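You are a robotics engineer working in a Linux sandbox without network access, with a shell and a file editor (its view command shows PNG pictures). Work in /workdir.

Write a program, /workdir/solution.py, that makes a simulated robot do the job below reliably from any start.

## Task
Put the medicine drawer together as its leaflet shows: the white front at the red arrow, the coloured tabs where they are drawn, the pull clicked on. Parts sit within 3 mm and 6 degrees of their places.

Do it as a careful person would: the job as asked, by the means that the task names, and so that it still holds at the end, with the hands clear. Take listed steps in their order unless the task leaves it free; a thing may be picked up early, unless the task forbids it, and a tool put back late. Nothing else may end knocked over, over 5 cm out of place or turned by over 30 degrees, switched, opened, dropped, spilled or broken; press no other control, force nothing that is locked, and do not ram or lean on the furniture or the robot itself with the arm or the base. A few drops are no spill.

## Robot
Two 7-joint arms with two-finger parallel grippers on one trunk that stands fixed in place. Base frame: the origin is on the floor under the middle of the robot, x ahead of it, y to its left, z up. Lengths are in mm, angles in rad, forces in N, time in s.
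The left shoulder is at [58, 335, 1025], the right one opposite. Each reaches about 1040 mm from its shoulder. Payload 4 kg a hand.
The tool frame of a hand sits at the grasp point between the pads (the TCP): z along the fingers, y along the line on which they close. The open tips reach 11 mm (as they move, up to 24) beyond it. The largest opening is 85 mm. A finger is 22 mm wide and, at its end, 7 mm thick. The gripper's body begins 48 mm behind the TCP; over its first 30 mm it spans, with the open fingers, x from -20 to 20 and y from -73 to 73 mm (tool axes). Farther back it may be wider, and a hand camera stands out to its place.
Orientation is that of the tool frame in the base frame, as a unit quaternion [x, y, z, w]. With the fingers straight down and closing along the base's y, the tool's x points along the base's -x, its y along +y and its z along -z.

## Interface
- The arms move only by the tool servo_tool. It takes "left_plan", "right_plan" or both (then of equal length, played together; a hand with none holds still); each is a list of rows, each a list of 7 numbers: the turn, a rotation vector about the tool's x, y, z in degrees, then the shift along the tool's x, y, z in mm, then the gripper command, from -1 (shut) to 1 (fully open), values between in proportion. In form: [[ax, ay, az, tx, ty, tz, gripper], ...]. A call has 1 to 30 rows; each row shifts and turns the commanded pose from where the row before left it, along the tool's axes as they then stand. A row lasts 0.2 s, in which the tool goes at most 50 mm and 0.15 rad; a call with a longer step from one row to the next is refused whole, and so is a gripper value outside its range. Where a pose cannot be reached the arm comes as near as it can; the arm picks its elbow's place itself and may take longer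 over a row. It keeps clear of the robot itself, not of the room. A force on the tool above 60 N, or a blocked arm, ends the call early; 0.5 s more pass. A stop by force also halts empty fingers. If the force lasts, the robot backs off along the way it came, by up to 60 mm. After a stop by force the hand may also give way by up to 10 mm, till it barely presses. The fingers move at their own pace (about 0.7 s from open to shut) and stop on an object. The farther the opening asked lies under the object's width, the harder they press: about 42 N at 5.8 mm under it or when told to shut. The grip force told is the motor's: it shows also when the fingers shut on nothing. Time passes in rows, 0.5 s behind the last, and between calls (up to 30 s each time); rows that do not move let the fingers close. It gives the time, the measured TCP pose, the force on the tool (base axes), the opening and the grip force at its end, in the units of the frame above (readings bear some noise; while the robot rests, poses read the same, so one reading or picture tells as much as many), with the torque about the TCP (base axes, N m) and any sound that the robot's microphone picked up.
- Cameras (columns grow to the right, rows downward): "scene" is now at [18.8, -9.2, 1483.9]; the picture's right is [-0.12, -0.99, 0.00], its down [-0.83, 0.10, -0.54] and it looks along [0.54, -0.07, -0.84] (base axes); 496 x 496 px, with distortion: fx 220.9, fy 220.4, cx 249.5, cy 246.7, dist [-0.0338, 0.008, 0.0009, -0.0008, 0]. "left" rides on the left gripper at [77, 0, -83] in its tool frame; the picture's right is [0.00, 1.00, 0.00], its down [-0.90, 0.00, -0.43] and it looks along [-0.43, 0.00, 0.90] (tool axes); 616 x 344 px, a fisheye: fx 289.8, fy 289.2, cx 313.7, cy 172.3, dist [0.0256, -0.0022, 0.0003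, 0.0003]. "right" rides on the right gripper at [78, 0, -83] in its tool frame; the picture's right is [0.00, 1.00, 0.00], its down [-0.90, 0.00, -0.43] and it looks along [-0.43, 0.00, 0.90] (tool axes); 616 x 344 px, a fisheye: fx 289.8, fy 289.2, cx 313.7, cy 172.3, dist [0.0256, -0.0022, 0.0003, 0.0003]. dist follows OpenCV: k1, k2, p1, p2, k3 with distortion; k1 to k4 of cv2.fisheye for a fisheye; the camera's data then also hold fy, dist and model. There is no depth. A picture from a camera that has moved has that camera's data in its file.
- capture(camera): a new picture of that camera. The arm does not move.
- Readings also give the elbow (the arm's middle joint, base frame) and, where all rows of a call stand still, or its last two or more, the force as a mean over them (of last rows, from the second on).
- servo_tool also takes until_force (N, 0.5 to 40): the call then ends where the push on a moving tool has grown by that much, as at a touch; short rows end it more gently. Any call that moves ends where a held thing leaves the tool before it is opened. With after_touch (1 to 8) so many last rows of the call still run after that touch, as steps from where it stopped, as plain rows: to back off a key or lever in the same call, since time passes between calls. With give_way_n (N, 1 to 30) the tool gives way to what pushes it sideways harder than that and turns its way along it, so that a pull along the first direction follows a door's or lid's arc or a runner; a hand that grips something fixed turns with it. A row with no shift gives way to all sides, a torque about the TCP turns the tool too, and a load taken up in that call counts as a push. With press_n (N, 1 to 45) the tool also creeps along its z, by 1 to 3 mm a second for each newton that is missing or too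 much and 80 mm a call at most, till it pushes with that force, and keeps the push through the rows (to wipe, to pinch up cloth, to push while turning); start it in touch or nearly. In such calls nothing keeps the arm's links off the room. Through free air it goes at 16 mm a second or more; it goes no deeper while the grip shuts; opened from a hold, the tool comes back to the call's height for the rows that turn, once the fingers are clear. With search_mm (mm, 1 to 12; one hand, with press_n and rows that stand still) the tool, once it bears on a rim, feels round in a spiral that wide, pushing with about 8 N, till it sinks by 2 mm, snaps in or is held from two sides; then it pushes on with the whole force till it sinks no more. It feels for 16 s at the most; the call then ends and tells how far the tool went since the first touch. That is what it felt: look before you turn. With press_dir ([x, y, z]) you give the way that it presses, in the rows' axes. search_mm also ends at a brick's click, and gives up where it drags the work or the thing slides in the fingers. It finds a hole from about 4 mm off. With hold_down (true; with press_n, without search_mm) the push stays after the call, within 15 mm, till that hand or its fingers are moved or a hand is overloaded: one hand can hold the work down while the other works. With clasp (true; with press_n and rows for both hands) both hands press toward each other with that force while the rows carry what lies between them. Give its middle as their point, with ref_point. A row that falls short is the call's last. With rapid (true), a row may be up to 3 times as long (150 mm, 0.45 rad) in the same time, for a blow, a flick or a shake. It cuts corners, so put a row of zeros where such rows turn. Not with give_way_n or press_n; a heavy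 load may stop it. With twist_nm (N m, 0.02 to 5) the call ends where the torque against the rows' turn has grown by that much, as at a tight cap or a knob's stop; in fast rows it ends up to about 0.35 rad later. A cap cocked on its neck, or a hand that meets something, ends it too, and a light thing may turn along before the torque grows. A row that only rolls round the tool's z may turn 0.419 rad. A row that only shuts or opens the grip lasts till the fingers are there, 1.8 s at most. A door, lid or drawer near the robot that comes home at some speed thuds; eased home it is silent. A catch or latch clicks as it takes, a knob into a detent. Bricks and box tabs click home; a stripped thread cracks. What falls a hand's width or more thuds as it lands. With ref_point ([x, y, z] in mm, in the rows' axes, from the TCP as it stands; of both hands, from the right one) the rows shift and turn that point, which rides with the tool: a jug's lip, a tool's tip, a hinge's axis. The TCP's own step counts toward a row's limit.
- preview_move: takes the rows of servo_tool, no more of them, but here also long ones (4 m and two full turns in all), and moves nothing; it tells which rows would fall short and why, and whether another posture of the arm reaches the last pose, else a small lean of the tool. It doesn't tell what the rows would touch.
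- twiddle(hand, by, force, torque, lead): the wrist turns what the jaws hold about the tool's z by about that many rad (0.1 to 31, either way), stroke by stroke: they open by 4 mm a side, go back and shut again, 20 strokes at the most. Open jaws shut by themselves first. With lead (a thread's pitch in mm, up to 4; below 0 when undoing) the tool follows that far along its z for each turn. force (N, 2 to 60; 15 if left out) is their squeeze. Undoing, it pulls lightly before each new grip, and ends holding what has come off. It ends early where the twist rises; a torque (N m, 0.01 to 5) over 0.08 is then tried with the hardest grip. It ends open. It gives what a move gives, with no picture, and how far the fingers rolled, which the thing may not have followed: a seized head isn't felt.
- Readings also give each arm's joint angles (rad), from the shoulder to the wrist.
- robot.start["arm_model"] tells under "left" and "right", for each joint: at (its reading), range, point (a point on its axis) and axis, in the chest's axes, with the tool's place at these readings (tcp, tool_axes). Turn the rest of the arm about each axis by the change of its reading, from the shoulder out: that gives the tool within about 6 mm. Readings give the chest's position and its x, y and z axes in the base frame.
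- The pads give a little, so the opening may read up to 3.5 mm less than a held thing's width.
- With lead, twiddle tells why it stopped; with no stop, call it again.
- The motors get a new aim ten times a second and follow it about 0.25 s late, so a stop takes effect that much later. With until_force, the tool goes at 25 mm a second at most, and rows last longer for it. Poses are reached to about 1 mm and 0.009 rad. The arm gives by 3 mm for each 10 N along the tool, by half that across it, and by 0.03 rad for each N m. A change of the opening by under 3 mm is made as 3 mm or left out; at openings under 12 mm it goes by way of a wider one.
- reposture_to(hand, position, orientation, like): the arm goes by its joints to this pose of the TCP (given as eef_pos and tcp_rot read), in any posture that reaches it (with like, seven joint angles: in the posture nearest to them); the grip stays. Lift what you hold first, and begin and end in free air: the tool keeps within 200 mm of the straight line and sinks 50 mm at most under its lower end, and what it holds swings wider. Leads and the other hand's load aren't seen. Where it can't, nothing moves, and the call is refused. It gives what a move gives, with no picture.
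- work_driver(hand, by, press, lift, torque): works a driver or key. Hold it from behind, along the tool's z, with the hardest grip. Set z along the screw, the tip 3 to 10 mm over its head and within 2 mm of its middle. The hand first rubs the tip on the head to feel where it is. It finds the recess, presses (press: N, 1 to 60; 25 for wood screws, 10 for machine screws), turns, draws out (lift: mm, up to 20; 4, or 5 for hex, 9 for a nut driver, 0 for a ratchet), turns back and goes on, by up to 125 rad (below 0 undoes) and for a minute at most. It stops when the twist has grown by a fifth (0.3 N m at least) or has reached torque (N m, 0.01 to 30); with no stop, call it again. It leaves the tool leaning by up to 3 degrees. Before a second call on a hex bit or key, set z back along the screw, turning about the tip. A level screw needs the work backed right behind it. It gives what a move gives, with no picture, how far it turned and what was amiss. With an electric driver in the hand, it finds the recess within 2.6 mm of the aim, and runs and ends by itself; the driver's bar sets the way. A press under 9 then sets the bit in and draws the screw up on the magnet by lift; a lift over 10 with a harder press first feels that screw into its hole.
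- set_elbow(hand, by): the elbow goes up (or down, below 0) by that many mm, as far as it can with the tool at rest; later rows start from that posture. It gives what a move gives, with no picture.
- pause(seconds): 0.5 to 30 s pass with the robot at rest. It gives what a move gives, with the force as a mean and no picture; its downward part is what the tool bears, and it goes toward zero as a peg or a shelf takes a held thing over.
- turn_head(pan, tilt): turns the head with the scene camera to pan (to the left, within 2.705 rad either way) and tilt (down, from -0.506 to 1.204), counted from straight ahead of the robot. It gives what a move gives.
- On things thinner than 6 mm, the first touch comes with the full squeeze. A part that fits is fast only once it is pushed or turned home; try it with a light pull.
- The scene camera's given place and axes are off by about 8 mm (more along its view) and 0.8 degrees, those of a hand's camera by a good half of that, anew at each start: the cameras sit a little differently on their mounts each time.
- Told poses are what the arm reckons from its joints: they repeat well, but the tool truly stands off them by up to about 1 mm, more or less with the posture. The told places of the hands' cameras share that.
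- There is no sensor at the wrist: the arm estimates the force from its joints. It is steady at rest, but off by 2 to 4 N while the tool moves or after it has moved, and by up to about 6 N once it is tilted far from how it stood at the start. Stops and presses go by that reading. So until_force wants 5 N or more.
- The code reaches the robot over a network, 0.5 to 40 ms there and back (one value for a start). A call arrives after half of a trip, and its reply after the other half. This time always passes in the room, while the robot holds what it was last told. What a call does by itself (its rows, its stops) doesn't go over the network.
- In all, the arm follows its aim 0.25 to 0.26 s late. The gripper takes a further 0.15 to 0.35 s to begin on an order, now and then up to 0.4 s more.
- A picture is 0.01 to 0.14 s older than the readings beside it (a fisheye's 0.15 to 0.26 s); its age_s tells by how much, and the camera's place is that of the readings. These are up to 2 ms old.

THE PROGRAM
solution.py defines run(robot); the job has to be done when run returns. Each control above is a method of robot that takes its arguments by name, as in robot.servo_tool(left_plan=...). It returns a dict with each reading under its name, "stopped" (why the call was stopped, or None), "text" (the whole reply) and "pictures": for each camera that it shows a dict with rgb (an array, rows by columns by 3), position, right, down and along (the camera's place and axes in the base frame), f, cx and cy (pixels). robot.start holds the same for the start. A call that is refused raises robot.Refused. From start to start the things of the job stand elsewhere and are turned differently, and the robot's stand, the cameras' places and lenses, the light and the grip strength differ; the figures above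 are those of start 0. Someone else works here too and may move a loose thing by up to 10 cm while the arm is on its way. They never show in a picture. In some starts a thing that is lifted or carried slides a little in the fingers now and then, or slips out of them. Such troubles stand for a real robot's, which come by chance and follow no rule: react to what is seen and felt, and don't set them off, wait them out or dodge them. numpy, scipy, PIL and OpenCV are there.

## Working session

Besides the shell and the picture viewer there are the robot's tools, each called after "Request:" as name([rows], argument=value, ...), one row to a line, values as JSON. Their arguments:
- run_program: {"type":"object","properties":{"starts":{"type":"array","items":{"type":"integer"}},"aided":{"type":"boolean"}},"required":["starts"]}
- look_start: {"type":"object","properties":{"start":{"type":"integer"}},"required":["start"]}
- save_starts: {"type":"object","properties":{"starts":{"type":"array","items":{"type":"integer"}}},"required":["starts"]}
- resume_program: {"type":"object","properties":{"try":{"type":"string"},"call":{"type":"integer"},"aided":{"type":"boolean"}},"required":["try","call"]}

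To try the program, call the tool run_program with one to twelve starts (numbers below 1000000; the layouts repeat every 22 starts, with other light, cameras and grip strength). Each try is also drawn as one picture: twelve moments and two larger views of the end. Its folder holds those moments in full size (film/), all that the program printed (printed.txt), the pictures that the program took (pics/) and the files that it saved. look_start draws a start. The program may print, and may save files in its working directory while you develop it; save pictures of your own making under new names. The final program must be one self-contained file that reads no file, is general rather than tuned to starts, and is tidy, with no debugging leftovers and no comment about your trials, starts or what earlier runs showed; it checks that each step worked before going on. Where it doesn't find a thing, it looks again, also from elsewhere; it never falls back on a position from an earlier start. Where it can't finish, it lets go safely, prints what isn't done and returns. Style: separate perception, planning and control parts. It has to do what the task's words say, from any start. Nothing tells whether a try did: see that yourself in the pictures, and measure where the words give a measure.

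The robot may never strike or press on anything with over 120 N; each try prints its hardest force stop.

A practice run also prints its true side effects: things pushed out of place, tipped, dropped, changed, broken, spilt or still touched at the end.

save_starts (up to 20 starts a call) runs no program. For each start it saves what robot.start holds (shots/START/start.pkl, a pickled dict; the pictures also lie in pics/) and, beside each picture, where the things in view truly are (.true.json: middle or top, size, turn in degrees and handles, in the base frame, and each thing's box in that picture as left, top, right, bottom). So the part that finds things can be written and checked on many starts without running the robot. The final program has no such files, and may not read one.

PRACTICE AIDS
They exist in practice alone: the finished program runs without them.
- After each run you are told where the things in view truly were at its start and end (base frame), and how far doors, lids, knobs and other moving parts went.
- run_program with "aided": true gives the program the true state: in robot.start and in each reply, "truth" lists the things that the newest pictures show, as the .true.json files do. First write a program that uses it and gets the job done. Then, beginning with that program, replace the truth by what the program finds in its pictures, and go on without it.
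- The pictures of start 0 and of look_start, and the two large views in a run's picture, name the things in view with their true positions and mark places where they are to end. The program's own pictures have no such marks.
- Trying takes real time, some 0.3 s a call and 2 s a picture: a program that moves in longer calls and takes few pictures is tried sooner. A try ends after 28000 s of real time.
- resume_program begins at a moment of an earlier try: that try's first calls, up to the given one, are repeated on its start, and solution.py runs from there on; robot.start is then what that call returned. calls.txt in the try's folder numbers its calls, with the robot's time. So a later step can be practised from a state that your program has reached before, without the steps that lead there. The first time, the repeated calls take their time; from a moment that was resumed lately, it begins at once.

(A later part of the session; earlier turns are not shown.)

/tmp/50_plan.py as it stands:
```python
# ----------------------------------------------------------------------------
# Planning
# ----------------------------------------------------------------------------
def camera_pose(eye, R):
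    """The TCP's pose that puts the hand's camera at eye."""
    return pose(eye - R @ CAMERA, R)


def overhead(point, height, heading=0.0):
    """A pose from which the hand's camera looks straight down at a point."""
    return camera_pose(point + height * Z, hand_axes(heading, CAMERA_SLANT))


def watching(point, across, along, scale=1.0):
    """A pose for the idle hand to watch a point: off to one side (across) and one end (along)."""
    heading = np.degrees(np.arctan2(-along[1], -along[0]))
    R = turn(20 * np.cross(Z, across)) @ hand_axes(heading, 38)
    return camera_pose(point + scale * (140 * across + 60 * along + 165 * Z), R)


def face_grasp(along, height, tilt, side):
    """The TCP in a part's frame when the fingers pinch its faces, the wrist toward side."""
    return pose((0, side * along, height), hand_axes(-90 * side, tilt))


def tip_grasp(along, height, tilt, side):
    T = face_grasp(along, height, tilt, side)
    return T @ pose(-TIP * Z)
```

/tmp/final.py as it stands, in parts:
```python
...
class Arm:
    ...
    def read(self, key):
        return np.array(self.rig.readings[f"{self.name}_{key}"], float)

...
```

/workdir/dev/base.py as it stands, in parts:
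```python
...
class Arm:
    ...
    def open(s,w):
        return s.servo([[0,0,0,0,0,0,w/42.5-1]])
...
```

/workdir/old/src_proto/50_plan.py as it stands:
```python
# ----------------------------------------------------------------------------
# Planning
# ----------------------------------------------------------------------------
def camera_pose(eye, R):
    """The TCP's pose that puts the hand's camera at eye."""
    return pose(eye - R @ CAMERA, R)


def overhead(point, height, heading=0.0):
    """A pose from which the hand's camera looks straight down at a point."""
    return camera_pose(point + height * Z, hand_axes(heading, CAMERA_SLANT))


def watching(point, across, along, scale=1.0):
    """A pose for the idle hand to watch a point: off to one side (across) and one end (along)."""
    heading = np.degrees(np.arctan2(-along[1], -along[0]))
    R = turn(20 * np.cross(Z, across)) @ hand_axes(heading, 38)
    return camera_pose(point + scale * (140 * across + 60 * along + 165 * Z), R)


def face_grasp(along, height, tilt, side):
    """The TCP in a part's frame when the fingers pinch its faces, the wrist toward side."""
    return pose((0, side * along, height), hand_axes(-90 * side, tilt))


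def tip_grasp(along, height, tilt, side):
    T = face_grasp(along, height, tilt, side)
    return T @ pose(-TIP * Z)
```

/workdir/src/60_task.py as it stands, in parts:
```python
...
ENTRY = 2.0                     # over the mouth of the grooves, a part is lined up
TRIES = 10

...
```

```bash
cd /workdir && sed -n 94,330p src/50_plan.py
```

```text
                         @ pose(((width * sine + thickness * cosine) / 2 - 0.6) * Z))
                found.append((askew, width * cosine + thickness * sine, cost + abs(roll) / 10))
    tips, widths, costs = map(np.array, zip(*found))
    widths = widths.round(1)
    poses = tips @ pose(-tip_reach(widths)[:, None] * Z)
    grasps = Grasps(np.r_[poses, poses @ pose(R=turn(180 * Z))], np.tile(widths, 2), np.tile(costs, 2))
    itself = [Body("part", shape, np.eye(4))]
    return grasps[hand_clearance(grasps.poses, grasps.widths + 2.6, itself, 20, 1.0, 60) > 0]


def hand_clearance(poses, widths, bodies, *room):
    """How far hands of some widths stay from the bodies."""
    found = np.zeros(len(poses))
    for width in np.unique(widths):
        found[widths == width] = clearance(hand_boxes(width, *room), poses[widths == width], bodies, 8.0)
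    return found


def between_hands(given, taken):
    """How far a hand at each given grasp stays from one at each taken grasp, as they come and go."""
    found = np.full((len(given.costs), len(taken.costs)), -1.0)
    angles = angle_between(given.poses[:, None, :3, 2], taken.poses[:, :3, 2])
    for a, b in itertools.product(np.unique(given.widths), np.unique(taken.widths)):
        i, j = np.nonzero((angles > 55) & (angles < 155) & (given.widths == a)[:, None] & (taken.widths == b))
        giver, taker = hand_boxes(a, 11, 0, STANDOFF), hand_boxes(b, 14, 0, STANDOFF)
        found[i, j] = gaps(taker, taken.poses[j], giver, given.poses[i])
    return found


def tightness(gap, least):
    """The cost of a small gap."""
    return np.where(gap > least, 2 * np.exp(-np.maximum(gap - least, 0) / 1.8), np.inf)


def slant(poses):
    """The cost of fingers and a camera that do not point down."""
    look = poses[..., :3, :3] @ turn(-CAMERA_SLANT * Y) @ Z
    tilt = angle_between(poses[..., :3, 2], -Z)
    return np.where(tilt < 80, (tilt / 70) ** 2 + (angle_between(look, -Z) / 55) ** 2, np.inf)


def camera_pose(eye, R):
    """The TCP's pose that puts the hand's camera at eye."""
    return pose(eye - R @ CAMERA, R)


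def overhead(eye, heading, lean):
    """A pose from which the hand's camera looks down, leaning toward a heading."""
    return camera_pose(eye, hand_axes(heading, CAMERA_SLANT + lean))


def holding(arm, T, grasp):
    """The hand's pose that holds a part at T, leaned about the part's foot where it is far away."""
    return arm.leaned(T @ grasp, T[:3, 3], REACH - 1.5)


def parked(arm):
    return pose((470, arm.side * 430, 1030), hand_axes(-45 * arm.side, 25))


class GraspPlanner:
    """Chooses how to take a part so that it can be put in, if need be by way of the other hand."""

    def __init__(self, scene, arms):
        self.scene, self.arms = scene, arms
        self.tried = []             # (part, pose of the hand) of the takes so far

    def reaches(self, arm, part, grasps, skew, obstacles):
        """For grasps of a part that stands or lies: the hand's poses, its spare openings and the costs.

        The hand leans a little where it is far away. With a skew it comes at a slant
        to the part's faces, and the part swings round as the fingers shut.
        """
        pivots = (tip_reach(grasps.widths)[:, None] - 7) * Z
        wanted = part.T @ grasps.poses @ pose(pivots, turn(skew * X)) @ pose(-pivots)
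        pivots = carry(wanted, tip_reach(grasps.widths.mean()) * Z)
        if not skew:
            pivots[:, 2] = part.corners[:, 2].min()
        poses = arm.leaned(wanted, pivots, REACH - 3.5)
        lean = angle_between(poses[:, :3, 2], wanted[:, :3, 2])
        costs = (grasps.costs + np.where(lean < 4, lean / 2, np.inf) + slant(poses) / 2 + abs(skew) / 3
                 + (arm.strain(poses) + arm.strain(arm.leaned(backed(poses, STANDOFF)))) / 2)
        costs += sum(4.0 * near(poses, T, 8, 20) for other, T in self.tried if other is part)
        spares, extras = np.zeros(len(costs)), np.full(len(costs), np.inf)
        for spare, margin, extra in ROOMS:
            i = np.flatnonzero(np.isfinite(costs) & np.isinf(extras))
            if skew:
                i = i[hand_clearance(poses[i], grasps.widths[i] + spare, [part], 0, margin, STANDOFF) > 0]
            i = i[hand_clearance(backed(poses[i], 0.4), grasps.widths[i], obstacles, spare, margin, STANDOFF) > 0]
            spares[i], extras[i] = spare, extra
        return poses, spares, costs + extras

    def takes(self, arm, part, lying=None):
        """All grasps with the cost of taking a part so, and for each the hand's pose and spare opening."""
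        grasps, obstacles, lying = grasps_of(part.shape), self.scene.obstacles(part), lying or part
        poses, spares, costs = self.reaches(arm, lying, grasps, 0, obstacles)
        on_faces = (np.abs(grasps.poses[:, 0, 1]) > 0.9) & (grasps.costs < 4) & (part in self.scene.strayed)
        for skew in SKEWS:
            i = np.flatnonzero(on_faces & np.isinf(costs))
            if len(i):
                poses[i], spares[i], costs[i] = self.reaches(arm, lying, grasps[i], skew, obstacles)
        return grasps.costing(costs), poses, spares

    def puts(self, arm, part, place, grasps, shorts=None):
        """For each grasp the cost of putting the part in, the symmetry used and how high it is let go."""
        shorts = shorts or ([0.0] if place.clicks else np.arange(0, min(place.depth - 9, 11), 1.5))
        costs = np.full((len(grasps.costs), len(part.shape.symmetries), len(shorts)), np.inf)
        for s, symmetry in enumerate(part.shape.symmetries):
            seated = place.at() @ symmetry @ grasps.poses
            fixed = slant(seated) * (3 if place.clicks else 1)
            for height, most in ((0, 0.7), (place.depth, 1.2)):
                poses = holding(arm, place.at(height), symmetry @ grasps.poses)
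                lean = angle_between(poses[:, :3, 2], seated[:, :3, 2])
                fixed += arm.strain(poses) / 2 + np.where(lean < most, 6 * lean / most, np.inf)
            fixed += np.exp(arm.side * 2.5 * seated[:, 1, 2])              # leaning its own way leaves the other room
            fixed += 1.5 * (np.abs(grasps.poses[:, 0, 1]) < 0.9)           # pads on the faces keep them upright
            fixed += np.maximum(np.abs(carry(grasps.poses, 20 * Z)[:, 1]) - 40, 0) / 12      # held by an end it swivels
            fixed += (s > 0) * (6 if part not in self.scene.strayed else 0.5 if symmetry[2, 2] > 0 else 4)
            i = np.flatnonzero(np.isfinite(fixed + grasps.costs))
            for k, short in enumerate(shorts):
                gap = hand_clearance(shifted(seated[i], short * Z), grasps.widths[i],
                                     self.scene.obstacles(part), 11)
                costs[i, s, k] = fixed[i] + short / 3 + tightness(gap, 1.0)
                i = i[gap < 5]
        s, k = np.divmod(costs.reshape(len(costs), -1).argmin(1), len(shorts))
        return costs.min((1, 2)), s, np.asarray(shorts)[k]

    def finishing(self, arm, part, place, handovers):
        """The best grasps for an arm to be handed the part in, with so many hand-overs still to come."""
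        grasps = grasps_of(part.shape)
        if not handovers:
            grasps = grasps.costing(grasps.costs + self.puts(arm, part, place, grasps)[0])
            return grasps[grasps.cheapest(120)]
        grasps, onward = grasps[grasps.cheapest(150)], self.finishing(arm.other, part, place, handovers - 1)
        costs = (tightness(between_hands(grasps, onward), 2.5) + onward.costs).min(1, initial=np.inf)
        grasps = grasps.costing(grasps.costs + costs + HANDOVER_COST)
        return grasps[grasps.cheapest(120)]

    def meetings(self, arm, part, given, taken, spots):
        """The part's poses for a hand-over at spots over the board, with the hands in a V, and their costs."""
        up, across = -unit(given[:3, 2] + taken[:3, 2]), arm.side * unit(taken[:3, 2] - given[:3, 2])
        R = turn(grid({3: (30, 15), 4: (45, 15), 5: (60, 15)})[:, 3:]) @ np.array([np.cross(across, up), across, up])
        poses = pose(carry(self.scene.board.T, spots)[:, None], R) @ pose(-part.shape.middle)
        costs = np.where(arm.from_other(poses @ given, poses @ taken) > 40, 0.0, np.inf)
        for hand, T in ((arm, poses @ given), (arm.other, poses @ taken)):
            costs += hand.strain(T) + hand.strain(backed(T, STANDOFF)) + (angle_between(T[..., :3, 2], -Z) / 75) ** 4
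        return poses, costs / 2

    def meeting(self, hold, taken):
        """The part's pose for a hand-over: low and near by, rather over a wing of the board than over the drawer."""
        part, obstacles = hold.part, self.scene.obstacles(hold.part)
        poses, costs = self.meetings(hold.arm, part, hold.grasp, taken.grasp, MEETING_SPOTS)
        way = length(carry(self.scene.board.T, MEETING_SPOTS) - hold.arm.T[:3, 3])
        costs += (way / 250 + MEETING_SPOTS[:, 2] / 60 + 4 * (MEETING_SPOTS[:, 1] == 0))[:, None]
        poses = poses.reshape(-1, 4, 4)[np.argsort(costs, axis=None)[:np.isfinite(costs).sum()]]
        for boxes, local in ((part.shape.boxes, np.eye(4)), (hand_boxes(hold.width, 11, 0, STANDOFF), hold.grasp),
                             (hand_boxes(taken.width, 14, 0, STANDOFF), taken.grasp)):
            poses = poses[clearance(boxes, poses @ local, obstacles) > 18]
        if not len(poses):
            raise Trouble(f"there is no room to hand the {part.name} over")
        return poses[0]

    def handover(self, arm, part, offered, onward):
        """The best of the offered grasps to hand over from: (cost, its index, the other's hold)."""
        index, best = offered.cheapest(60), (np.inf, None, None)
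        costs = (offered.costs[index, None] + tightness(between_hands(offered[index], onward), 2.5)
                 + onward.costs + HANDOVER_COST)
        for pair in np.argsort(costs, axis=None)[:150]:
            i, j = np.unravel_index(pair, costs.shape)
            if costs[i, j] >= best[0]:
                break
            _, more = self.meetings(arm, part, offered.poses[index[i]], onward.poses[j], MEETING_SPOTS[:1])
            if costs[i, j] + more.min() < best[0]:
                best = costs[i, j] + more.min(), index[i], Hold(arm.other, part, onward.poses[j], onward.widths[j])
        return best

    def choose(self, part, place, offers):
        """Of the grasps {arm: grasps} the best: (arm, its index, the other's hold or None)."""
        plans = []
        for arm, offered in offers.items():
            costs = offered.costs + self.puts(arm, part, place, offered)[0]
            plans.append((costs.min(), arm, costs.argmin(), None))
        for later, good_enough in ((0, 10), (1, 25)):
            for arm, offered in offers.items():
                if min(plan[0] for plan in plans) > good_enough and np.isfinite(offered.costs).any():
                    cost, *plan = self.handover(arm, part, offered, self.finishing(arm.other, part, place, later))
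                    plans.append((cost, arm, *plan))
        note("plans", [plan[0] for plan in plans])
        cost, *plan = min(plans, key=lambda plan: plan[0])
        if np.isinf(cost):
            raise NoGrasp(f"there is no way to hold the {part.name}")
        return plan

    def take(self, part, place):
        """The hold in which to take a part, and for that the hand's pose in the part's frame and its opening."""
        takes = {arm: self.takes(arm, part) for arm in self.arms}
        try:
            arm, i, _ = self.choose(part, place, {arm: takes[arm][0] for arm in self.arms})
        except NoGrasp:             # then it is at least taken out, to be laid down elsewhere
            arm = min(self.arms, key=lambda arm: takes[arm][0].costs.min())
            i = takes[arm][0].costs.argmin()
            if np.isinf(takes[arm][0].costs[i]):
                raise
        grasps, poses, spares = takes[arm]
        self.tried.append((part, poses[i]))
        hold = Hold(arm, part, grasps.poses[i], grasps.widths[i])
        return hold, inverse(part.T) @ poses[i], hold.width + spares[i]

    def push(self, part, place):
        """The hold in which shut fingers stand on the middle of a part's top."""
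        above = (part.shape.high[2] + 1) * Z
        top = above - cast(part.shape.boxes, above + 3 * Y, -Z[None]) * Z
        heading, tilt = combinations(np.arange(0, 360, 90), (-15, 0, 15, 30))
        poses = backed(pose(top + 11 * np.sin(np.radians(abs(tilt))) * Z, hand_axes(heading, tilt)), tip_reach(0))
        pushes = Grasps(poses, np.zeros(len(poses)), abs(tilt[:, 0]) / 10)
        costs = np.array([pushes.costs + self.puts(arm, part, place, pushes, [3.0])[0] for arm in self.arms])
        if np.isinf(costs.min()):
            raise Trouble(f"there is no way to push the {part.name} down")
        k, i = np.unravel_index(costs.argmin(), costs.shape)
        return Hold(self.arms[k], part, poses[i], 0.0)


class NoGrasp(Trouble):
    """No hand can take a part as it lies."""


class ShovePlanner:
    """Finds how shut fingers can shove a part that no hand can take to where one can."""

    def __init__(self, scene, grasps):
        self.scene, self.grasps = scene, grasps
        self.tried = []             # (where the part lay, way) of the shoves so far

    def slides(self, part):
        """The level ways along which a part is free to slide on the board, each with its distances."""
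        board, distances = self.scene.board.T, np.arange(0, 111, 3.0)
        ways = [unit(s * part.T[:3, 1] * (1, 1, 0)) for s in (-1, 1) if abs(part.T[2, 1]) < 0.7]
```

```bash
cd /workdir && sed -i 's/^TRIES = 10$/TRIES = 15/' src/60_task.py && python3 dev/final.py && diff solution.py old/final_1.py; cp solution.py old/final_2.py; python3 -c "import ast;ast.parse(open('solution.py').read())" && grep -nE "note\(|show\(|checkpoint|restore\(|open\(|truth" solution.py
```

```text
2311 lines
1917c1917
< TRIES = 15
---
> TRIES = 10
```

Request:
run_program(starts=[54,55,56,57,58,59,60,61,62,63,64,65])

```text
start 54: the program ran to its end; ended at 500 s after 287 calls; force stops 0; side effects: none; picture: runs/043_start54/film.png
truly, at the start (base frame, mm): drawer front middle [560.0, 225.0, 786.0], turned -90.0 degrees; drawer back middle [620.0, 225.0, 776.0], turned 90.0 degrees; long divider middle [680.0, -115.0, 774.0], turned 0.0 degrees; short divider middle [680.0, 225.0, 774.0], turned -90.0 degrees; red index tab middle [680.0, -180.0, 775.0], turned -90.0 degrees; short divider middle [800.0, 225.0, 774.0], turned -90.0 degrees; yellow index tab middle [740.0, -180.0, 775.0], turned -90.0 degrees; short divider middle [740.0, 225.0, 774.0], turned -90.0 degrees; blue index tab middle [800.0, -180.0, 775.0], turned -90.0 degrees; name plate middle [670.0, -248.0, 769.0], turned -90.0 degrees; teal pull middle [580.0, -205.0, 779.0], turned -90.0 degrees; medicine drawer carcass middle [690.0, 20.0, 778.0], turned -90.0 degrees; drawer parts board middle [680.0, 20.0, 760.0], turned -90.0 degrees; plaster pack middle [565.0, 420.0, 748.0], turned -87.0 degrees; gauze pack middle [640.0, 415.0, 748.0], turned -94.0 degrees; ointment pack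 middle [715.0, 420.0, 748.0], turned -88.0 degrees
truly, at the end (base frame, mm): drawer front middle [591.0, 19.0, 791.0], turned -90.0 degrees; drawer back middle [791.0, 19.0, 781.0], turned 90.0 degrees; long divider middle [691.0, 19.0, 779.0], turned 0.0 degrees; short divider middle [741.0, 19.0, 779.0], turned -90.0 degrees; red index tab middle [641.0, 54.0, 804.0], turned -89.0 degrees; short divider middle [641.0, 18.0, 779.0], turned -90.0 degrees; yellow index tab middle [692.0, -18.0, 804.0], turned -90.0 degrees; short divider middle [691.0, 19.0, 779.0], turned -90.0 degrees; blue index tab middle [741.0, 56.0, 804.0], turned -90.0 degrees; name plate middle [582.0, 19.0, 809.0], turned -90.0 degrees; teal pull middle [581.0, 19.0, 806.0], turned -90.0 degrees; plaster pack middle [565.0, 420.0, 748.0], turned -87.0 degrees; folded green t-shirt middle [661.0, -425.0, 771.0], turned -89.0 degrees; gauze pack middle [640.0, 415.0, 748.0], turned -94.0 degrees; folded green t-shirt middle [660.0, -433.0, 750.0], turned -91.0 degrees; ointment pack middle [715.0, 420.0, 748.0], turned -88.0 degrees
Try 1 for the long divider: the long divider does not sit well in the fingers.
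The drawer is put together.

start 55: the program ran to its end; ended at 545 s after 283 calls; force stops 0; side effects: none; picture: runs/043_start55/film.png
truly, at the start (base frame, mm): drawer front middle [560.0, 225.0, 786.0], turned -90.0 degrees; drawer back middle [620.0, 225.0, 776.0], turned 90.0 degrees; long divider middle [680.0, -115.0, 774.0], turned 0.0 degrees; short divider middle [680.0, 225.0, 774.0], turned -90.0 degrees; red index tab middle [680.0, -180.0, 775.0], turned -90.0 degrees; short divider middle [800.0, 225.0, 774.0], turned -90.0 degrees; yellow index tab middle [740.0, -180.0, 775.0], turned -90.0 degrees; short divider middle [740.0, 225.0, 774.0], turned -90.0 degrees; blue index tab middle [800.0, -180.0, 775.0], turned -90.0 degrees; name plate middle [670.0, -248.0, 769.0], turned -90.0 degrees; teal pull middle [562.0, -169.0, 771.0], turned 78.0 degrees; medicine drawer carcass middle [690.0, 20.0, 778.0], turned -90.0 degrees; drawer parts board middle [680.0, 20.0, 760.0], turned -90.0 degrees; plaster pack middle [565.0, 420.0, 748.0], turned -87.0 degrees
truly, at the end (base frame, mm): drawer front middle [591.0, 20.0, 791.0], turned -90.0 degrees; drawer back middle [792.0, 20.0, 781.0], turned 90.0 degrees; long divider middle [691.0, 20.0, 779.0], turned 0.0 degrees; short divider middle [741.0, 21.0, 779.0], turned -90.0 degrees; red index tab middle [642.0, 56.0, 804.0], turned -89.0 degrees; short divider middle [642.0, 20.0, 779.0], turned -90.0 degrees; yellow index tab middle [692.0, -15.0, 804.0], turned -90.0 degrees; short divider middle [692.0, 20.0, 779.0], turned -90.0 degrees; blue index tab middle [741.0, 57.0, 804.0], turned -90.0 degrees; name plate middle [582.0, 21.0, 809.0], turned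 -90.0 degrees; teal pull middle [581.0, 20.0, 806.0], turned -90.0 degrees; plaster pack middle [565.0, 420.0, 748.0], turned -87.0 degrees; folded green t-shirt middle [661.0, -425.0, 771.0], turned -89.0 degrees; gauze pack middle [640.0, 415.0, 748.0], turned -94.0 degrees; folded green t-shirt middle [660.0, -433.0, 750.0], turned -91.0 degrees; ointment pack middle [715.0, 420.0, 748.0], turned -88.0 degrees
The drawer is put together.

start 56: the program ran to its end; ended at 445 s after 274 calls; force stops 0; side effects: none; picture: runs/043_start56/film.png
truly, at the start (base frame, mm): drawer front middle [560.0, 225.0, 786.0], turned -90.0 degrees; drawer back middle [620.0, 225.0, 776.0], turned 90.0 degrees; long divider middle [680.0, -115.0, 774.0], turned 0.0 degrees; short divider middle [680.0, 225.0, 774.0], turned -90.0 degrees; red index tab middle [680.0, -180.0, 775.0], turned -90.0 degrees; short divider middle [800.0, 225.0, 774.0], turned -90.0 degrees; yellow index tab middle [740.0, -180.0, 775.0], turned -90.0 degrees; short divider middle [740.0, 225.0, 774.0], turned -90.0 degrees; blue index tab middle [800.0, -180.0, 775.0], turned -90.0 degrees; name plate middle [670.0, -248.0, 769.0], turned -90.0 degrees; teal pull middle [580.0, -205.0, 779.0], turned -90.0 degrees; medicine drawer carcass middle [690.0, 20.0, 778.0], turned -90.0 degrees; drawer parts board middle [680.0, 20.0, 760.0], turned -90.0 degrees; plaster pack middle [565.0, 420.0, 748.0], turned -87.0 degrees; gauze pack middle [640.0, 415.0, 748.0], turned -94.0 degrees; ointment pack middle [715.0, 420.0, 748.0], turned -88.0 degrees
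truly, at the end (base frame, mm): drawer front middle [591.0, 18.0, 791.0], turned -90.0 degrees; drawer back middle [791.0, 19.0, 781.0], turned 90.0 degrees; long divider middle [691.0, 18.0, 779.0], turned 0.0 degrees; short divider middle [741.0, 19.0, 779.0], turned -90.0 degrees; red index tab middle [641.0, 54.0, 804.0], turned -89.0 degrees; short divider middle [641.0, 18.0, 779.0], turned -90.0 degrees; yellow index tab middle [691.0, -18.0, 804.0], turned -90.0 degrees; short divider middle [691.0, 18.0, 779.0], turned -90.0 degrees; blue index tab middle [741.0, 55.0, 804.0], turned -90.0 degrees; name plate middle [582.0, 19.0, 809.0], turned -90.0 degrees; teal pull middle [581.0, 18.0, 806.0], turned -90.0 degrees; plaster pack middle [565.0, 420.0, 748.0], turned -87.0 degrees; folded green t-shirt middle [661.0, -425.0, 771.0], turned -89.0 degrees; gauze pack middle [640.0, 415.0, 748.0], turned -94.0 degrees; folded green t-shirt middle [660.0, -434.0, 750.0], turned -91.0 degrees; ointment pack middle [715.0, 420.0, 748.0], turned -88.0 degrees
The drawer is put together.

start 57: the program ran to its end; ended at 437 s after 273 calls; force stops 0; side effects: none; picture: runs/043_start57/film.png
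truly, at the start (base frame, mm): drawer front middle [560.0, 225.0, 786.0], turned -90.0 degrees; drawer back middle [620.0, 225.0, 776.0], turned 90.0 degrees; long divider middle [680.0, -115.0, 774.0], turned 0.0 degrees; short divider middle [680.0, 225.0, 774.0], turned -90.0 degrees; red index tab middle [680.0, -180.0, 775.0], turned -90.0 degrees; short divider middle [800.0, 225.0, 774.0], turned -90.0 degrees; yellow index tab middle [740.0, -180.0, 775.0], turned -90.0 degrees; short divider middle [740.0, 225.0, 774.0], turned -90.0 degrees; blue index tab middle [800.0, -180.0, 775.0], turned -90.0 degrees; name plate middle [670.0, -248.0, 769.0], turned -90.0 degrees; teal pull middle [580.0, -205.0, 779.0], turned -90.0 degrees; medicine drawer carcass middle [690.0, 20.0, 778.0], turned -90.0 degrees; plaster pack middle [565.0, 420.0, 748.0], turned -87.0 degrees; drawer parts board middle [680.0, 20.0, 760.0], turned -90.0 degrees; gauze pack middle [640.0, 415.0, 748.0], turned -94.0 degrees; folded green t-shirt middle [661.0, -425.0, 771.0], turned -89.0 degrees
truly, at the end (base frame, mm): drawer front middle [591.0, 19.0, 791.0], turned -90.0 degrees; drawer back middle [791.0, 19.0, 781.0], turned 90.0 degrees; long divider middle [691.0, 19.0, 779.0], turned 0.0 degrees; short divider middle [741.0, 20.0, 779.0], turned -90.0 degrees; red index tab middle [641.0, 54.0, 804.0], turned -89.0 degrees; short divider middle [641.0, 19.0, 779.0], turned -90.0 degrees; yellow index tab middle [692.0, -17.0, 804.0], turned -90.0 degrees; short divider middle [691.0, 19.0, 779.0], turned -90.0 degrees; blue index tab middle [741.0, 56.0, 804.0], turned -90.0 degrees; name plate middle [582.0, 19.0, 809.0], turned -90.0 degrees; teal pull middle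 [581.0, 19.0, 806.0], turned -90.0 degrees; plaster pack middle [565.0, 420.0, 748.0], turned -87.0 degrees; folded green t-shirt middle [661.0, -425.0, 771.0], turned -89.0 degrees; gauze pack middle [640.0, 415.0, 748.0], turned -94.0 degrees; folded green t-shirt middle [660.0, -434.0, 750.0], turned -91.0 degrees; ointment pack middle [715.0, 420.0, 748.0], turned -88.0 degrees
The drawer is put together.

start 58: the program ran to its end; ended at 601 s after 306 calls; force stops 0; side effects: none; picture: runs/043_start58/film.png
truly, at the start (base frame, mm): drawer front middle [560.0, 225.0, 786.0], turned -90.0 degrees; drawer back middle [620.0, 225.0, 776.0], turned 90.0 degrees; long divider middle [680.0, -115.0, 774.0], turned 0.0 degrees; short divider middle [680.0, 225.0, 774.0], turned -90.0 degrees; red index tab middle [680.0, -180.0, 775.0], turned -90.0 degrees; short divider middle [800.0, 225.0, 774.0], turned -90.0 degrees; yellow index tab middle [740.0, -180.0, 775.0], turned -90.0 degrees; short divider middle [740.0, 225.0, 774.0], turned -90.0 degrees; blue index tab middle [800.0, -180.0, 775.0], turned -90.0 degrees; name plate middle [670.0, -248.0, 769.0], turned -90.0 degrees; teal pull middle [563.0, -165.0, 771.0], turned 82.0 degrees; medicine drawer carcass middle [690.0, 20.0, 778.0], turned -90.0 degrees; drawer parts board middle [680.0, 20.0, 760.0], turned -90.0 degrees
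truly, at the end (base frame, mm): drawer front middle [592.0, 20.0, 791.0], turned -90.0 degrees; drawer back middle [792.0, 20.0, 781.0], turned 90.0 degrees; long divider middle [692.0, 20.0, 779.0], turned 0.0 degrees; short divider middle [741.0, 20.0, 779.0], turned -90.0 degrees; red index tab middle [642.0, 57.0, 804.0], turned -90.0 degrees; short divider middle [642.0, 20.0, 779.0], turned -90.0 degrees; yellow index tab middle [692.0, -15.0, 804.0], turned -90.0 degrees; short divider middle [692.0, 20.0, 779.0], turned -90.0 degrees; blue index tab middle [741.0, 57.0, 804.0], turned 90.0 degrees; name plate middle [582.0, 20.0, 809.0], turned -90.0 degrees; teal pull middle [581.0, 20.0, 806.0], turned -90.0 degrees; plaster pack middle [565.0, 420.0, 748.0], turned -87.0 degrees; folded green t-shirt middle [661.0, -425.0, 771.0], turned -89.0 degrees; gauze pack middle [640.0, 415.0, 748.0], turned -94.0 degrees; folded green t-shirt middle [660.0, -434.0, 750.0], turned -91.0 degrees; ointment pack middle [715.0, 420.0, 748.0], turned -88.0 degrees
Try 1 for the blue tab: the part slipped out of the fingers.
The drawer is put together.

start 59: the program ran to its end; ended at 472 s after 267 calls; force stops 0; side effects: none; picture: runs/043_start59/film.png
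truly, at the start (base frame, mm): drawer front middle [560.0, 175.0, 786.0], turned -90.0 degrees; drawer back middle [620.0, 175.0, 776.0], turned 90.0 degrees; long divider middle [680.0, -165.0, 774.0], turned 0.0 degrees; short divider middle [680.0, 175.0, 774.0], turned -90.0 degrees; red index tab middle [680.0, -230.0, 775.0], turned -90.0 degrees; short divider middle [800.0, 175.0, 774.0], turned -90.0 degrees; yellow index tab middle [740.0, -230.0, 775.0], turned -90.0 degrees; short divider middle [740.0, 175.0, 774.0], turned -90.0 degrees; blue index tab middle [800.0, -230.0, 775.0], turned -90.0 degrees; name plate middle [670.0, -298.0, 769.0], turned -90.0 degrees; teal pull middle [580.0, -255.0, 779.0], turned -90.0 degrees; folded green t-shirt middle [661.0, -475.0, 771.0], turned -89.0 degrees; folded green t-shirt middle [660.0, -484.0, 750.0], turned -91.0 degrees; plaster pack middle [565.0, 370.0, 748.0], turned -87.0 degrees; gauze pack middle [640.0, 365.0, 748.0], turned -94.0 degrees; medicine drawer carcass middle [690.0, -30.0, 778.0], turned -90.0 degrees
truly, at the end (base frame, mm): drawer front middle [591.0, -29.0, 791.0], turned -90.0 degrees; drawer back middle [792.0, -29.0, 781.0], turned 90.0 degrees; long divider middle [691.0, -29.0, 779.0], turned 0.0 degrees; short divider middle [742.0, -29.0, 779.0], turned -90.0 degrees; red index tab middle [642.0, 6.0, 804.0], turned -89.0 degrees; short divider middle [642.0, -29.0, 779.0], turned -90.0 degrees; yellow index tab middle [692.0, -64.0, 804.0], turned -90.0 degrees; short divider middle [692.0, -29.0, 779.0], turned -90.0 degrees; blue index tab middle [742.0, 7.0, 804.0], turned -91.0 degrees; name plate middle [582.0, -29.0, 809.0], turned -91.0 degrees; teal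 pull middle [581.0, -29.0, 806.0], turned -90.0 degrees; plaster pack middle [565.0, 370.0, 748.0], turned -87.0 degrees; folded green t-shirt middle [661.0, -475.0, 771.0], turned -89.0 degrees; gauze pack middle [640.0, 365.0, 748.0], turned -94.0 degrees; folded green t-shirt middle [660.0, -484.0, 750.0], turned -91.0 degrees; ointment pack middle [715.0, 370.0, 748.0], turned -88.0 degrees
The drawer is put together.

start 60: the program ran to its end; ended at 579 s after 295 calls; force stops 0; side effects: none; picture: runs/043_start60/film.png
truly, at the start (base frame, mm): drawer front middle [560.0, 225.0, 786.0], turned -90.0 degrees; drawer back middle [620.0, 225.0, 776.0], turned 90.0 degrees; long divider middle [680.0, -115.0, 774.0], turned 0.0 degrees; short divider middle [680.0, 225.0, 774.0], turned -90.0 degrees; red index tab middle [680.0, -180.0, 775.0], turned -90.0 degrees; short divider middle [800.0, 225.0, 774.0], turned -90.0 degrees; yellow index tab middle [740.0, -180.0, 775.0], turned -90.0 degrees; short divider middle [740.0, 225.0, 774.0], turned -90.0 degrees; blue index tab middle [800.0, -180.0, 775.0], turned -90.0 degrees; name plate middle [670.0, -248.0, 769.0], turned -90.0 degrees; teal pull middle [580.0, -205.0, 779.0], turned -90.0 degrees; folded green t-shirt middle [661.0, -425.0, 771.0], turned -89.0 degrees; folded green t-shirt middle [660.0, -434.0, 750.0], turned -91.0 degrees; medicine drawer carcass middle [690.0, 20.0, 778.0], turned -90.0 degrees; drawer parts board middle [680.0, 20.0, 760.0], turned -90.0 degrees
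truly, at the end (base frame, mm): drawer front middle [592.0, 20.0, 791.0], turned -90.0 degrees; drawer back middle [792.0, 19.0, 781.0], turned 90.0 degrees; long divider middle [692.0, 19.0, 779.0], turned 0.0 degrees; short divider middle [742.0, 19.0, 779.0], turned -90.0 degrees; red index tab middle [642.0, 56.0, 804.0], turned -89.0 degrees; short divider middle [642.0, 19.0, 779.0], turned -90.0 degrees; yellow index tab middle [692.0, -17.0, 804.0], turned -90.0 degrees; short divider middle [692.0, 19.0, 779.0], turned -90.0 degrees; blue index tab middle [742.0, 55.0, 804.0], turned -90.0 degrees; name plate middle [582.0, 19.0, 809.0], turned -90.0 degrees; teal pull middle [582.0, 20.0, 806.0], turned -90.0 degrees; plaster pack middle [565.0, 420.0, 748.0], turned -87.0 degrees; folded green t-shirt middle [661.0, -425.0, 771.0], turned -89.0 degrees; gauze pack middle [640.0, 415.0, 748.0], turned -94.0 degrees; folded green t-shirt middle [660.0, -434.0, 750.0], turned -91.0 degrees; ointment pack middle [715.0, 420.0, 748.0], turned -88.0 degrees
Try 1 for the front: the part slipped out of the fingers.
The drawer is put together.

start 61: the program ran to its end; ended at 592 s after 283 calls; force stops 0; side effects: none; picture: runs/043_start61/film.png
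truly, at the start (base frame, mm): drawer front middle [560.0, 125.0, 786.0], turned -90.0 degrees; drawer back middle [620.0, 125.0, 776.0], turned 90.0 degrees; long divider middle [680.0, -215.0, 774.0], turned 0.0 degrees; short divider middle [680.0, 125.0, 774.0], turned -90.0 degrees; red index tab middle [680.0, -280.0, 775.0], turned -90.0 degrees; short divider middle [800.0, 125.0, 774.0], turned -90.0 degrees; yellow index tab middle [740.0, -280.0, 775.0], turned -90.0 degrees; short divider middle [740.0, 125.0, 774.0], turned -90.0 degrees; blue index tab middle [800.0, -280.0, 775.0], turned -90.0 degrees; name plate middle [670.0, -348.0, 769.0], turned -90.0 degrees; teal pull middle [565.0, -284.0, 776.0], turned -121.0 degrees; plaster pack middle [565.0, 320.0, 748.0], turned -87.0 degrees; medicine drawer carcass middle [690.0, -80.0, 778.0], turned -90.0 degrees; drawer parts board middle [680.0, -80.0, 760.0], turned -90.0 degrees; folded green t-shirt middle [661.0, -525.0, 771.0], turned -89.0 degrees; gauze pack middle [640.0, 315.0, 748.0], turned -94.0 degrees
truly, at the end (base frame, mm): drawer front middle [590.0, -79.0, 791.0], turned -90.0 degrees; drawer back middle [790.0, -80.0, 781.0], turned 90.0 degrees; long divider middle [690.0, -80.0, 779.0], turned 0.0 degrees; short divider middle [740.0, -80.0, 779.0], turned -90.0 degrees; red index tab middle [641.0, -44.0, 804.0], turned -90.0 degrees; short divider middle [641.0, -80.0, 779.0], turned -90.0 degrees; yellow index tab middle [690.0, -116.0, 804.0], turned -90.0 degrees; short divider middle [690.0, -80.0, 779.0], turned -90.0 degrees; blue index tab middle [741.0, -44.0, 804.0], turned -90.0 degrees; name plate middle [581.0, -79.0, 809.0], turned -90.0 degrees; teal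 pull middle [580.0, -79.0, 806.0], turned -90.0 degrees; plaster pack middle [565.0, 320.0, 748.0], turned -87.0 degrees; folded green t-shirt middle [661.0, -525.0, 771.0], turned -89.0 degrees; gauze pack middle [640.0, 315.0, 748.0], turned -94.0 degrees; folded green t-shirt middle [660.0, -534.0, 750.0], turned -91.0 degrees; ointment pack middle [715.0, 320.0, 748.0], turned -88.0 degrees
Try 1 for the pull: the part slipped out of the fingers.
The drawer is put together.

start 62: the program ran to its end; ended at 541 s after 285 calls; force stops 0; side effects: none; picture: runs/043_start62/film.png
truly, at the start (base frame, mm): drawer front middle [560.0, 225.0, 786.0], turned -90.0 degrees; drawer back middle [620.0, 225.0, 776.0], turned 90.0 degrees; long divider middle [680.0, -115.0, 774.0], turned 0.0 degrees; short divider middle [680.0, 225.0, 774.0], turned -90.0 degrees; red index tab middle [680.0, -180.0, 775.0], turned -90.0 degrees; short divider middle [800.0, 225.0, 774.0], turned -90.0 degrees; yellow index tab middle [740.0, -180.0, 775.0], turned -90.0 degrees; short divider middle [740.0, 225.0, 774.0], turned -90.0 degrees; blue index tab middle [800.0, -180.0, 775.0], turned -90.0 degrees; name plate middle [670.0, -248.0, 769.0], turned -90.0 degrees; teal pull middle [574.0, -187.0, 775.0], turned -87.0 degrees; folded green t-shirt middle [661.0, -425.0, 771.0], turned -89.0 degrees; folded green t-shirt middle [660.0, -433.0, 750.0], turned -91.0 degrees; medicine drawer carcass middle [690.0, 20.0, 778.0], turned -90.0 degrees; drawer parts board middle [680.0, 20.0, 760.0], turned -90.0 degrees
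truly, at the end (base frame, mm): drawer front middle [592.0, 18.0, 791.0], turned -90.0 degrees; drawer back middle [792.0, 19.0, 781.0], turned 90.0 degrees; long divider middle [692.0, 19.0, 779.0], turned 0.0 degrees; short divider middle [742.0, 20.0, 779.0], turned -90.0 degrees; red index tab middle [642.0, 54.0, 804.0], turned -89.0 degrees; short divider middle [642.0, 19.0, 779.0], turned -90.0 degrees; yellow index tab middle [693.0, -17.0, 804.0], turned -90.0 degrees; short divider middle [692.0, 19.0, 779.0], turned -90.0 degrees; blue index tab middle [742.0, 56.0, 804.0], turned -90.0 degrees; name plate middle [583.0, 18.0, 809.0], turned -89.0 degrees; teal pull middle [582.0, 18.0, 806.0], turned -89.0 degrees; plaster pack middle [565.0, 420.0, 748.0], turned -87.0 degrees; folded green t-shirt middle [661.0, -425.0, 771.0], turned -89.0 degrees; gauze pack middle [640.0, 415.0, 748.0], turned -94.0 degrees; folded green t-shirt middle [660.0, -433.0, 750.0], turned -91.0 degrees; ointment pack middle [715.0, 420.0, 748.0], turned -88.0 degrees
The drawer is put together.

start 63: the program ran to its end; ended at 612 s after 301 calls; force stops 0; side effects: none; picture: runs/043_start63/film.png
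truly, at the start (base frame, mm): drawer front middle [560.0, 225.0, 786.0], turned -90.0 degrees; drawer back middle [620.0, 225.0, 776.0], turned 90.0 degrees; long divider middle [680.0, -115.0, 774.0], turned 0.0 degrees; short divider middle [680.0, 225.0, 774.0], turned -90.0 degrees; red index tab middle [680.0, -180.0, 775.0], turned -90.0 degrees; short divider middle [800.0, 225.0, 774.0], turned -90.0 degrees; yellow index tab middle [740.0, -180.0, 775.0], turned -90.0 degrees; short divider middle [740.0, 225.0, 774.0], turned -90.0 degrees; blue index tab middle [800.0, -180.0, 775.0], turned -90.0 degrees; name plate middle [670.0, -248.0, 769.0], turned -90.0 degrees; teal pull middle [552.0, -167.0, 771.0], turned -143.0 degrees; folded green t-shirt middle [661.0, -425.0, 771.0], turned -89.0 degrees; plaster pack middle [565.0, 420.0, 748.0], turned -87.0 degrees; folded green t-shirt middle [660.0, -434.0, 750.0], turned -91.0 degrees; gauze pack middle [640.0, 415.0, 748.0], turned -94.0 degrees; ointment pack middle [715.0, 420.0, 748.0], turned -88.0 degrees
truly, at the end (base frame, mm): drawer front middle [592.0, 19.0, 791.0], turned -90.0 degrees; drawer back middle [792.0, 19.0, 781.0], turned 90.0 degrees; long divider middle [692.0, 19.0, 779.0], turned 0.0 degrees; short divider middle [742.0, 19.0, 779.0], turned -90.0 degrees; red index tab middle [642.0, 54.0, 804.0], turned -89.0 degrees; short divider middle [642.0, 19.0, 779.0], turned -90.0 degrees; yellow index tab middle [692.0, -17.0, 804.0], turned -89.0 degrees; short divider middle [692.0, 19.0, 779.0], turned -90.0 degrees; blue index tab middle [741.0, 56.0, 804.0], turned -90.0 degrees; name plate middle [582.0, 19.0, 809.0], turned -90.0 degrees; teal pull middle [581.0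, 19.0, 806.0], turned -90.0 degrees; plaster pack middle [565.0, 420.0, 748.0], turned -87.0 degrees; folded green t-shirt middle [661.0, -425.0, 771.0], turned -89.0 degrees; gauze pack middle [640.0, 415.0, 748.0], turned -94.0 degrees; folded green t-shirt middle [660.0, -434.0, 750.0], turned -91.0 degrees; ointment pack middle [715.0, 420.0, 748.0], turned -88.0 degrees
Try 1 for the pull: the fingers did not get hold of the pull.
The drawer is put together.

start 64: the program ran to its end; ended at 591 s after 282 calls; force stops 0; side effects: none; picture: runs/043_start64/film.png
truly, at the start (base frame, mm): drawer front middle [560.0, 225.0, 786.0], turned -90.0 degrees; drawer back middle [620.0, 225.0, 776.0], turned 90.0 degrees; long divider middle [680.0, -115.0, 774.0], turned 0.0 degrees; short divider middle [680.0, 225.0, 774.0], turned -90.0 degrees; red index tab middle [680.0, -180.0, 775.0], turned -90.0 degrees; short divider middle [800.0, 225.0, 774.0], turned -90.0 degrees; yellow index tab middle [740.0, -180.0, 775.0], turned -90.0 degrees; short divider middle [740.0, 225.0, 774.0], turned -90.0 degrees; blue index tab middle [800.0, -180.0, 775.0], turned -90.0 degrees; name plate middle [670.0, -248.0, 769.0], turned -90.0 degrees; teal pull middle [540.0, -203.0, 765.0], turned 157.0 degrees; medicine drawer carcass middle [690.0, 20.0, 778.0], turned -90.0 degrees; drawer parts board middle [680.0, 20.0, 760.0], turned -90.0 degrees; plaster pack middle [565.0, 420.0, 748.0], turned -87.0 degrees; folded green t-shirt middle [661.0, -425.0, 771.0], turned -89.0 degrees; gauze pack middle [640.0, 415.0, 748.0], turned -94.0 degrees
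truly, at the end (base frame, mm): drawer front middle [591.0, 21.0, 791.0], turned -90.0 degrees; drawer back middle [791.0, 20.0, 781.0], turned 90.0 degrees; long divider middle [691.0, 20.0, 779.0], turned 0.0 degrees; short divider middle [741.0, 20.0, 779.0], turned -90.0 degrees; red index tab middle [642.0, 57.0, 804.0], turned -89.0 degrees; short divider middle [641.0, 20.0, 779.0], turned -90.0 degrees; yellow index tab middle [692.0, -16.0, 804.0], turned -90.0 degrees; short divider middle [691.0, 20.0, 779.0], turned -90.0 degrees; blue index tab middle [742.0, 56.0, 804.0], turned -90.0 degrees; name plate middle [582.0, 21.0, 809.0], turned -90.0 degrees; teal pull middle [581.0, 21.0, 806.0], turned -90.0 degrees; plaster pack middle [565.0, 420.0, 748.0], turned -87.0 degrees; folded green t-shirt middle [661.0, -425.0, 771.0], turned -89.0 degrees; gauze pack middle [640.0, 415.0, 748.0], turned -94.0 degrees; folded green t-shirt middle [660.0, -434.0, 750.0], turned -91.0 degrees; ointment pack middle [715.0, 420.0, 748.0], turned -88.0 degrees
The drawer is put together.

start 65: the program ran to its end; ended at 920 s after 351 calls; force stops 0; side effects: none; picture: runs/043_start65/film.png
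truly, at the start (base frame, mm): drawer front middle [560.0, 175.0, 786.0], turned -90.0 degrees; drawer back middle [620.0, 175.0, 776.0], turned 90.0 degrees; long divider middle [680.0, -165.0, 774.0], turned 0.0 degrees; short divider middle [680.0, 175.0, 774.0], turned -90.0 degrees; red index tab middle [680.0, -230.0, 775.0], turned -90.0 degrees; short divider middle [800.0, 175.0, 774.0], turned -90.0 degrees; yellow index tab middle [740.0, -230.0, 775.0], turned -90.0 degrees; short divider middle [740.0, 175.0, 774.0], turned -90.0 degrees; blue index tab middle [800.0, -230.0, 775.0], turned -90.0 degrees; name plate middle [670.0, -298.0, 769.0], turned -90.0 degrees; teal pull middle [558.0, -242.0, 771.0], turned 72.0 degrees; medicine drawer carcass middle [690.0, -30.0, 778.0], turned -90.0 degrees; drawer parts board middle [680.0, -30.0, 760.0], turned -90.0 degrees; plaster pack middle [565.0, 370.0, 748.0], turned -87.0 degrees; gauze pack middle [640.0, 365.0, 748.0], turned -94.0 degrees; folded green t-shirt middle [661.0, -475.0, 771.0], turned -89.0 degrees
truly, at the end (base frame, mm): drawer front middle [591.0, -30.0, 791.0], turned -90.0 degrees; drawer back middle [791.0, -30.0, 781.0], turned 90.0 degrees; long divider middle [691.0, -30.0, 779.0], turned 0.0 degrees; short divider middle [741.0, -30.0, 779.0], turned -90.0 degrees; red index tab middle [641.0, 7.0, 804.0], turned -89.0 degrees; short divider middle [641.0, -30.0, 779.0], turned -90.0 degrees; yellow index tab middle [692.0, -66.0, 804.0], turned -90.0 degrees; short divider middle [691.0, -30.0, 779.0], turned -90.0 degrees; blue index tab middle [741.0, 7.0, 804.0], turned -90.0 degrees; name plate middle [620.0, -61.0, 757.0], turned 90.0 degrees; teal pull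 middle [581.0, -30.0, 806.0], turned -90.0 degrees; plaster pack middle [565.0, 370.0, 748.0], turned -87.0 degrees; folded green t-shirt middle [661.0, -475.0, 771.0], turned -89.0 degrees; gauze pack middle [640.0, 365.0, 748.0], turned -94.0 degrees; folded green t-shirt middle [660.0, -484.0, 750.0], turned -91.0 degrees; ointment pack middle [715.0, 370.0, 748.0], turned -88.0 degrees
Try 1 for the name plate: the part slipped out of the fingers.
Try 2 for the name plate: there is no way to hold or shove the name plate.
Try 3 for the name plate: there is no way to hold or shove the name plate.
Try 4 for the name plate: there is no way to hold or shove the name plate.
Try 5 for the name plate: there is no way to hold or shove the name plate.
Try 6 for the name plate: there is no way to hold or shove the name plate.
Try 7 for the name plate: there is no way to hold or shove the name plate.
Try 8 for the name plate: there is no way to hold or shove the name plate.
Try 9 for the name plate: there is no way to hold or shove the name plate.
Try 10 for the name plate: there is no way to hold or shove the name plate.
Try 11 for the name plate: there is no way to hold or shove the name plate.
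Try 12 for the name plate: there is no way to hold or shove the name plate.
Try 13 for the name plate: there is no way to hold or shove the name plate.
Try 14 for the name plate: there is no way to hold or shove the name plate.
Try 15 for the name plate: there is no way to hold or shove the name plate.
Not finished: there is no way to hold or shove the name plate. Not in place: name plate.
```

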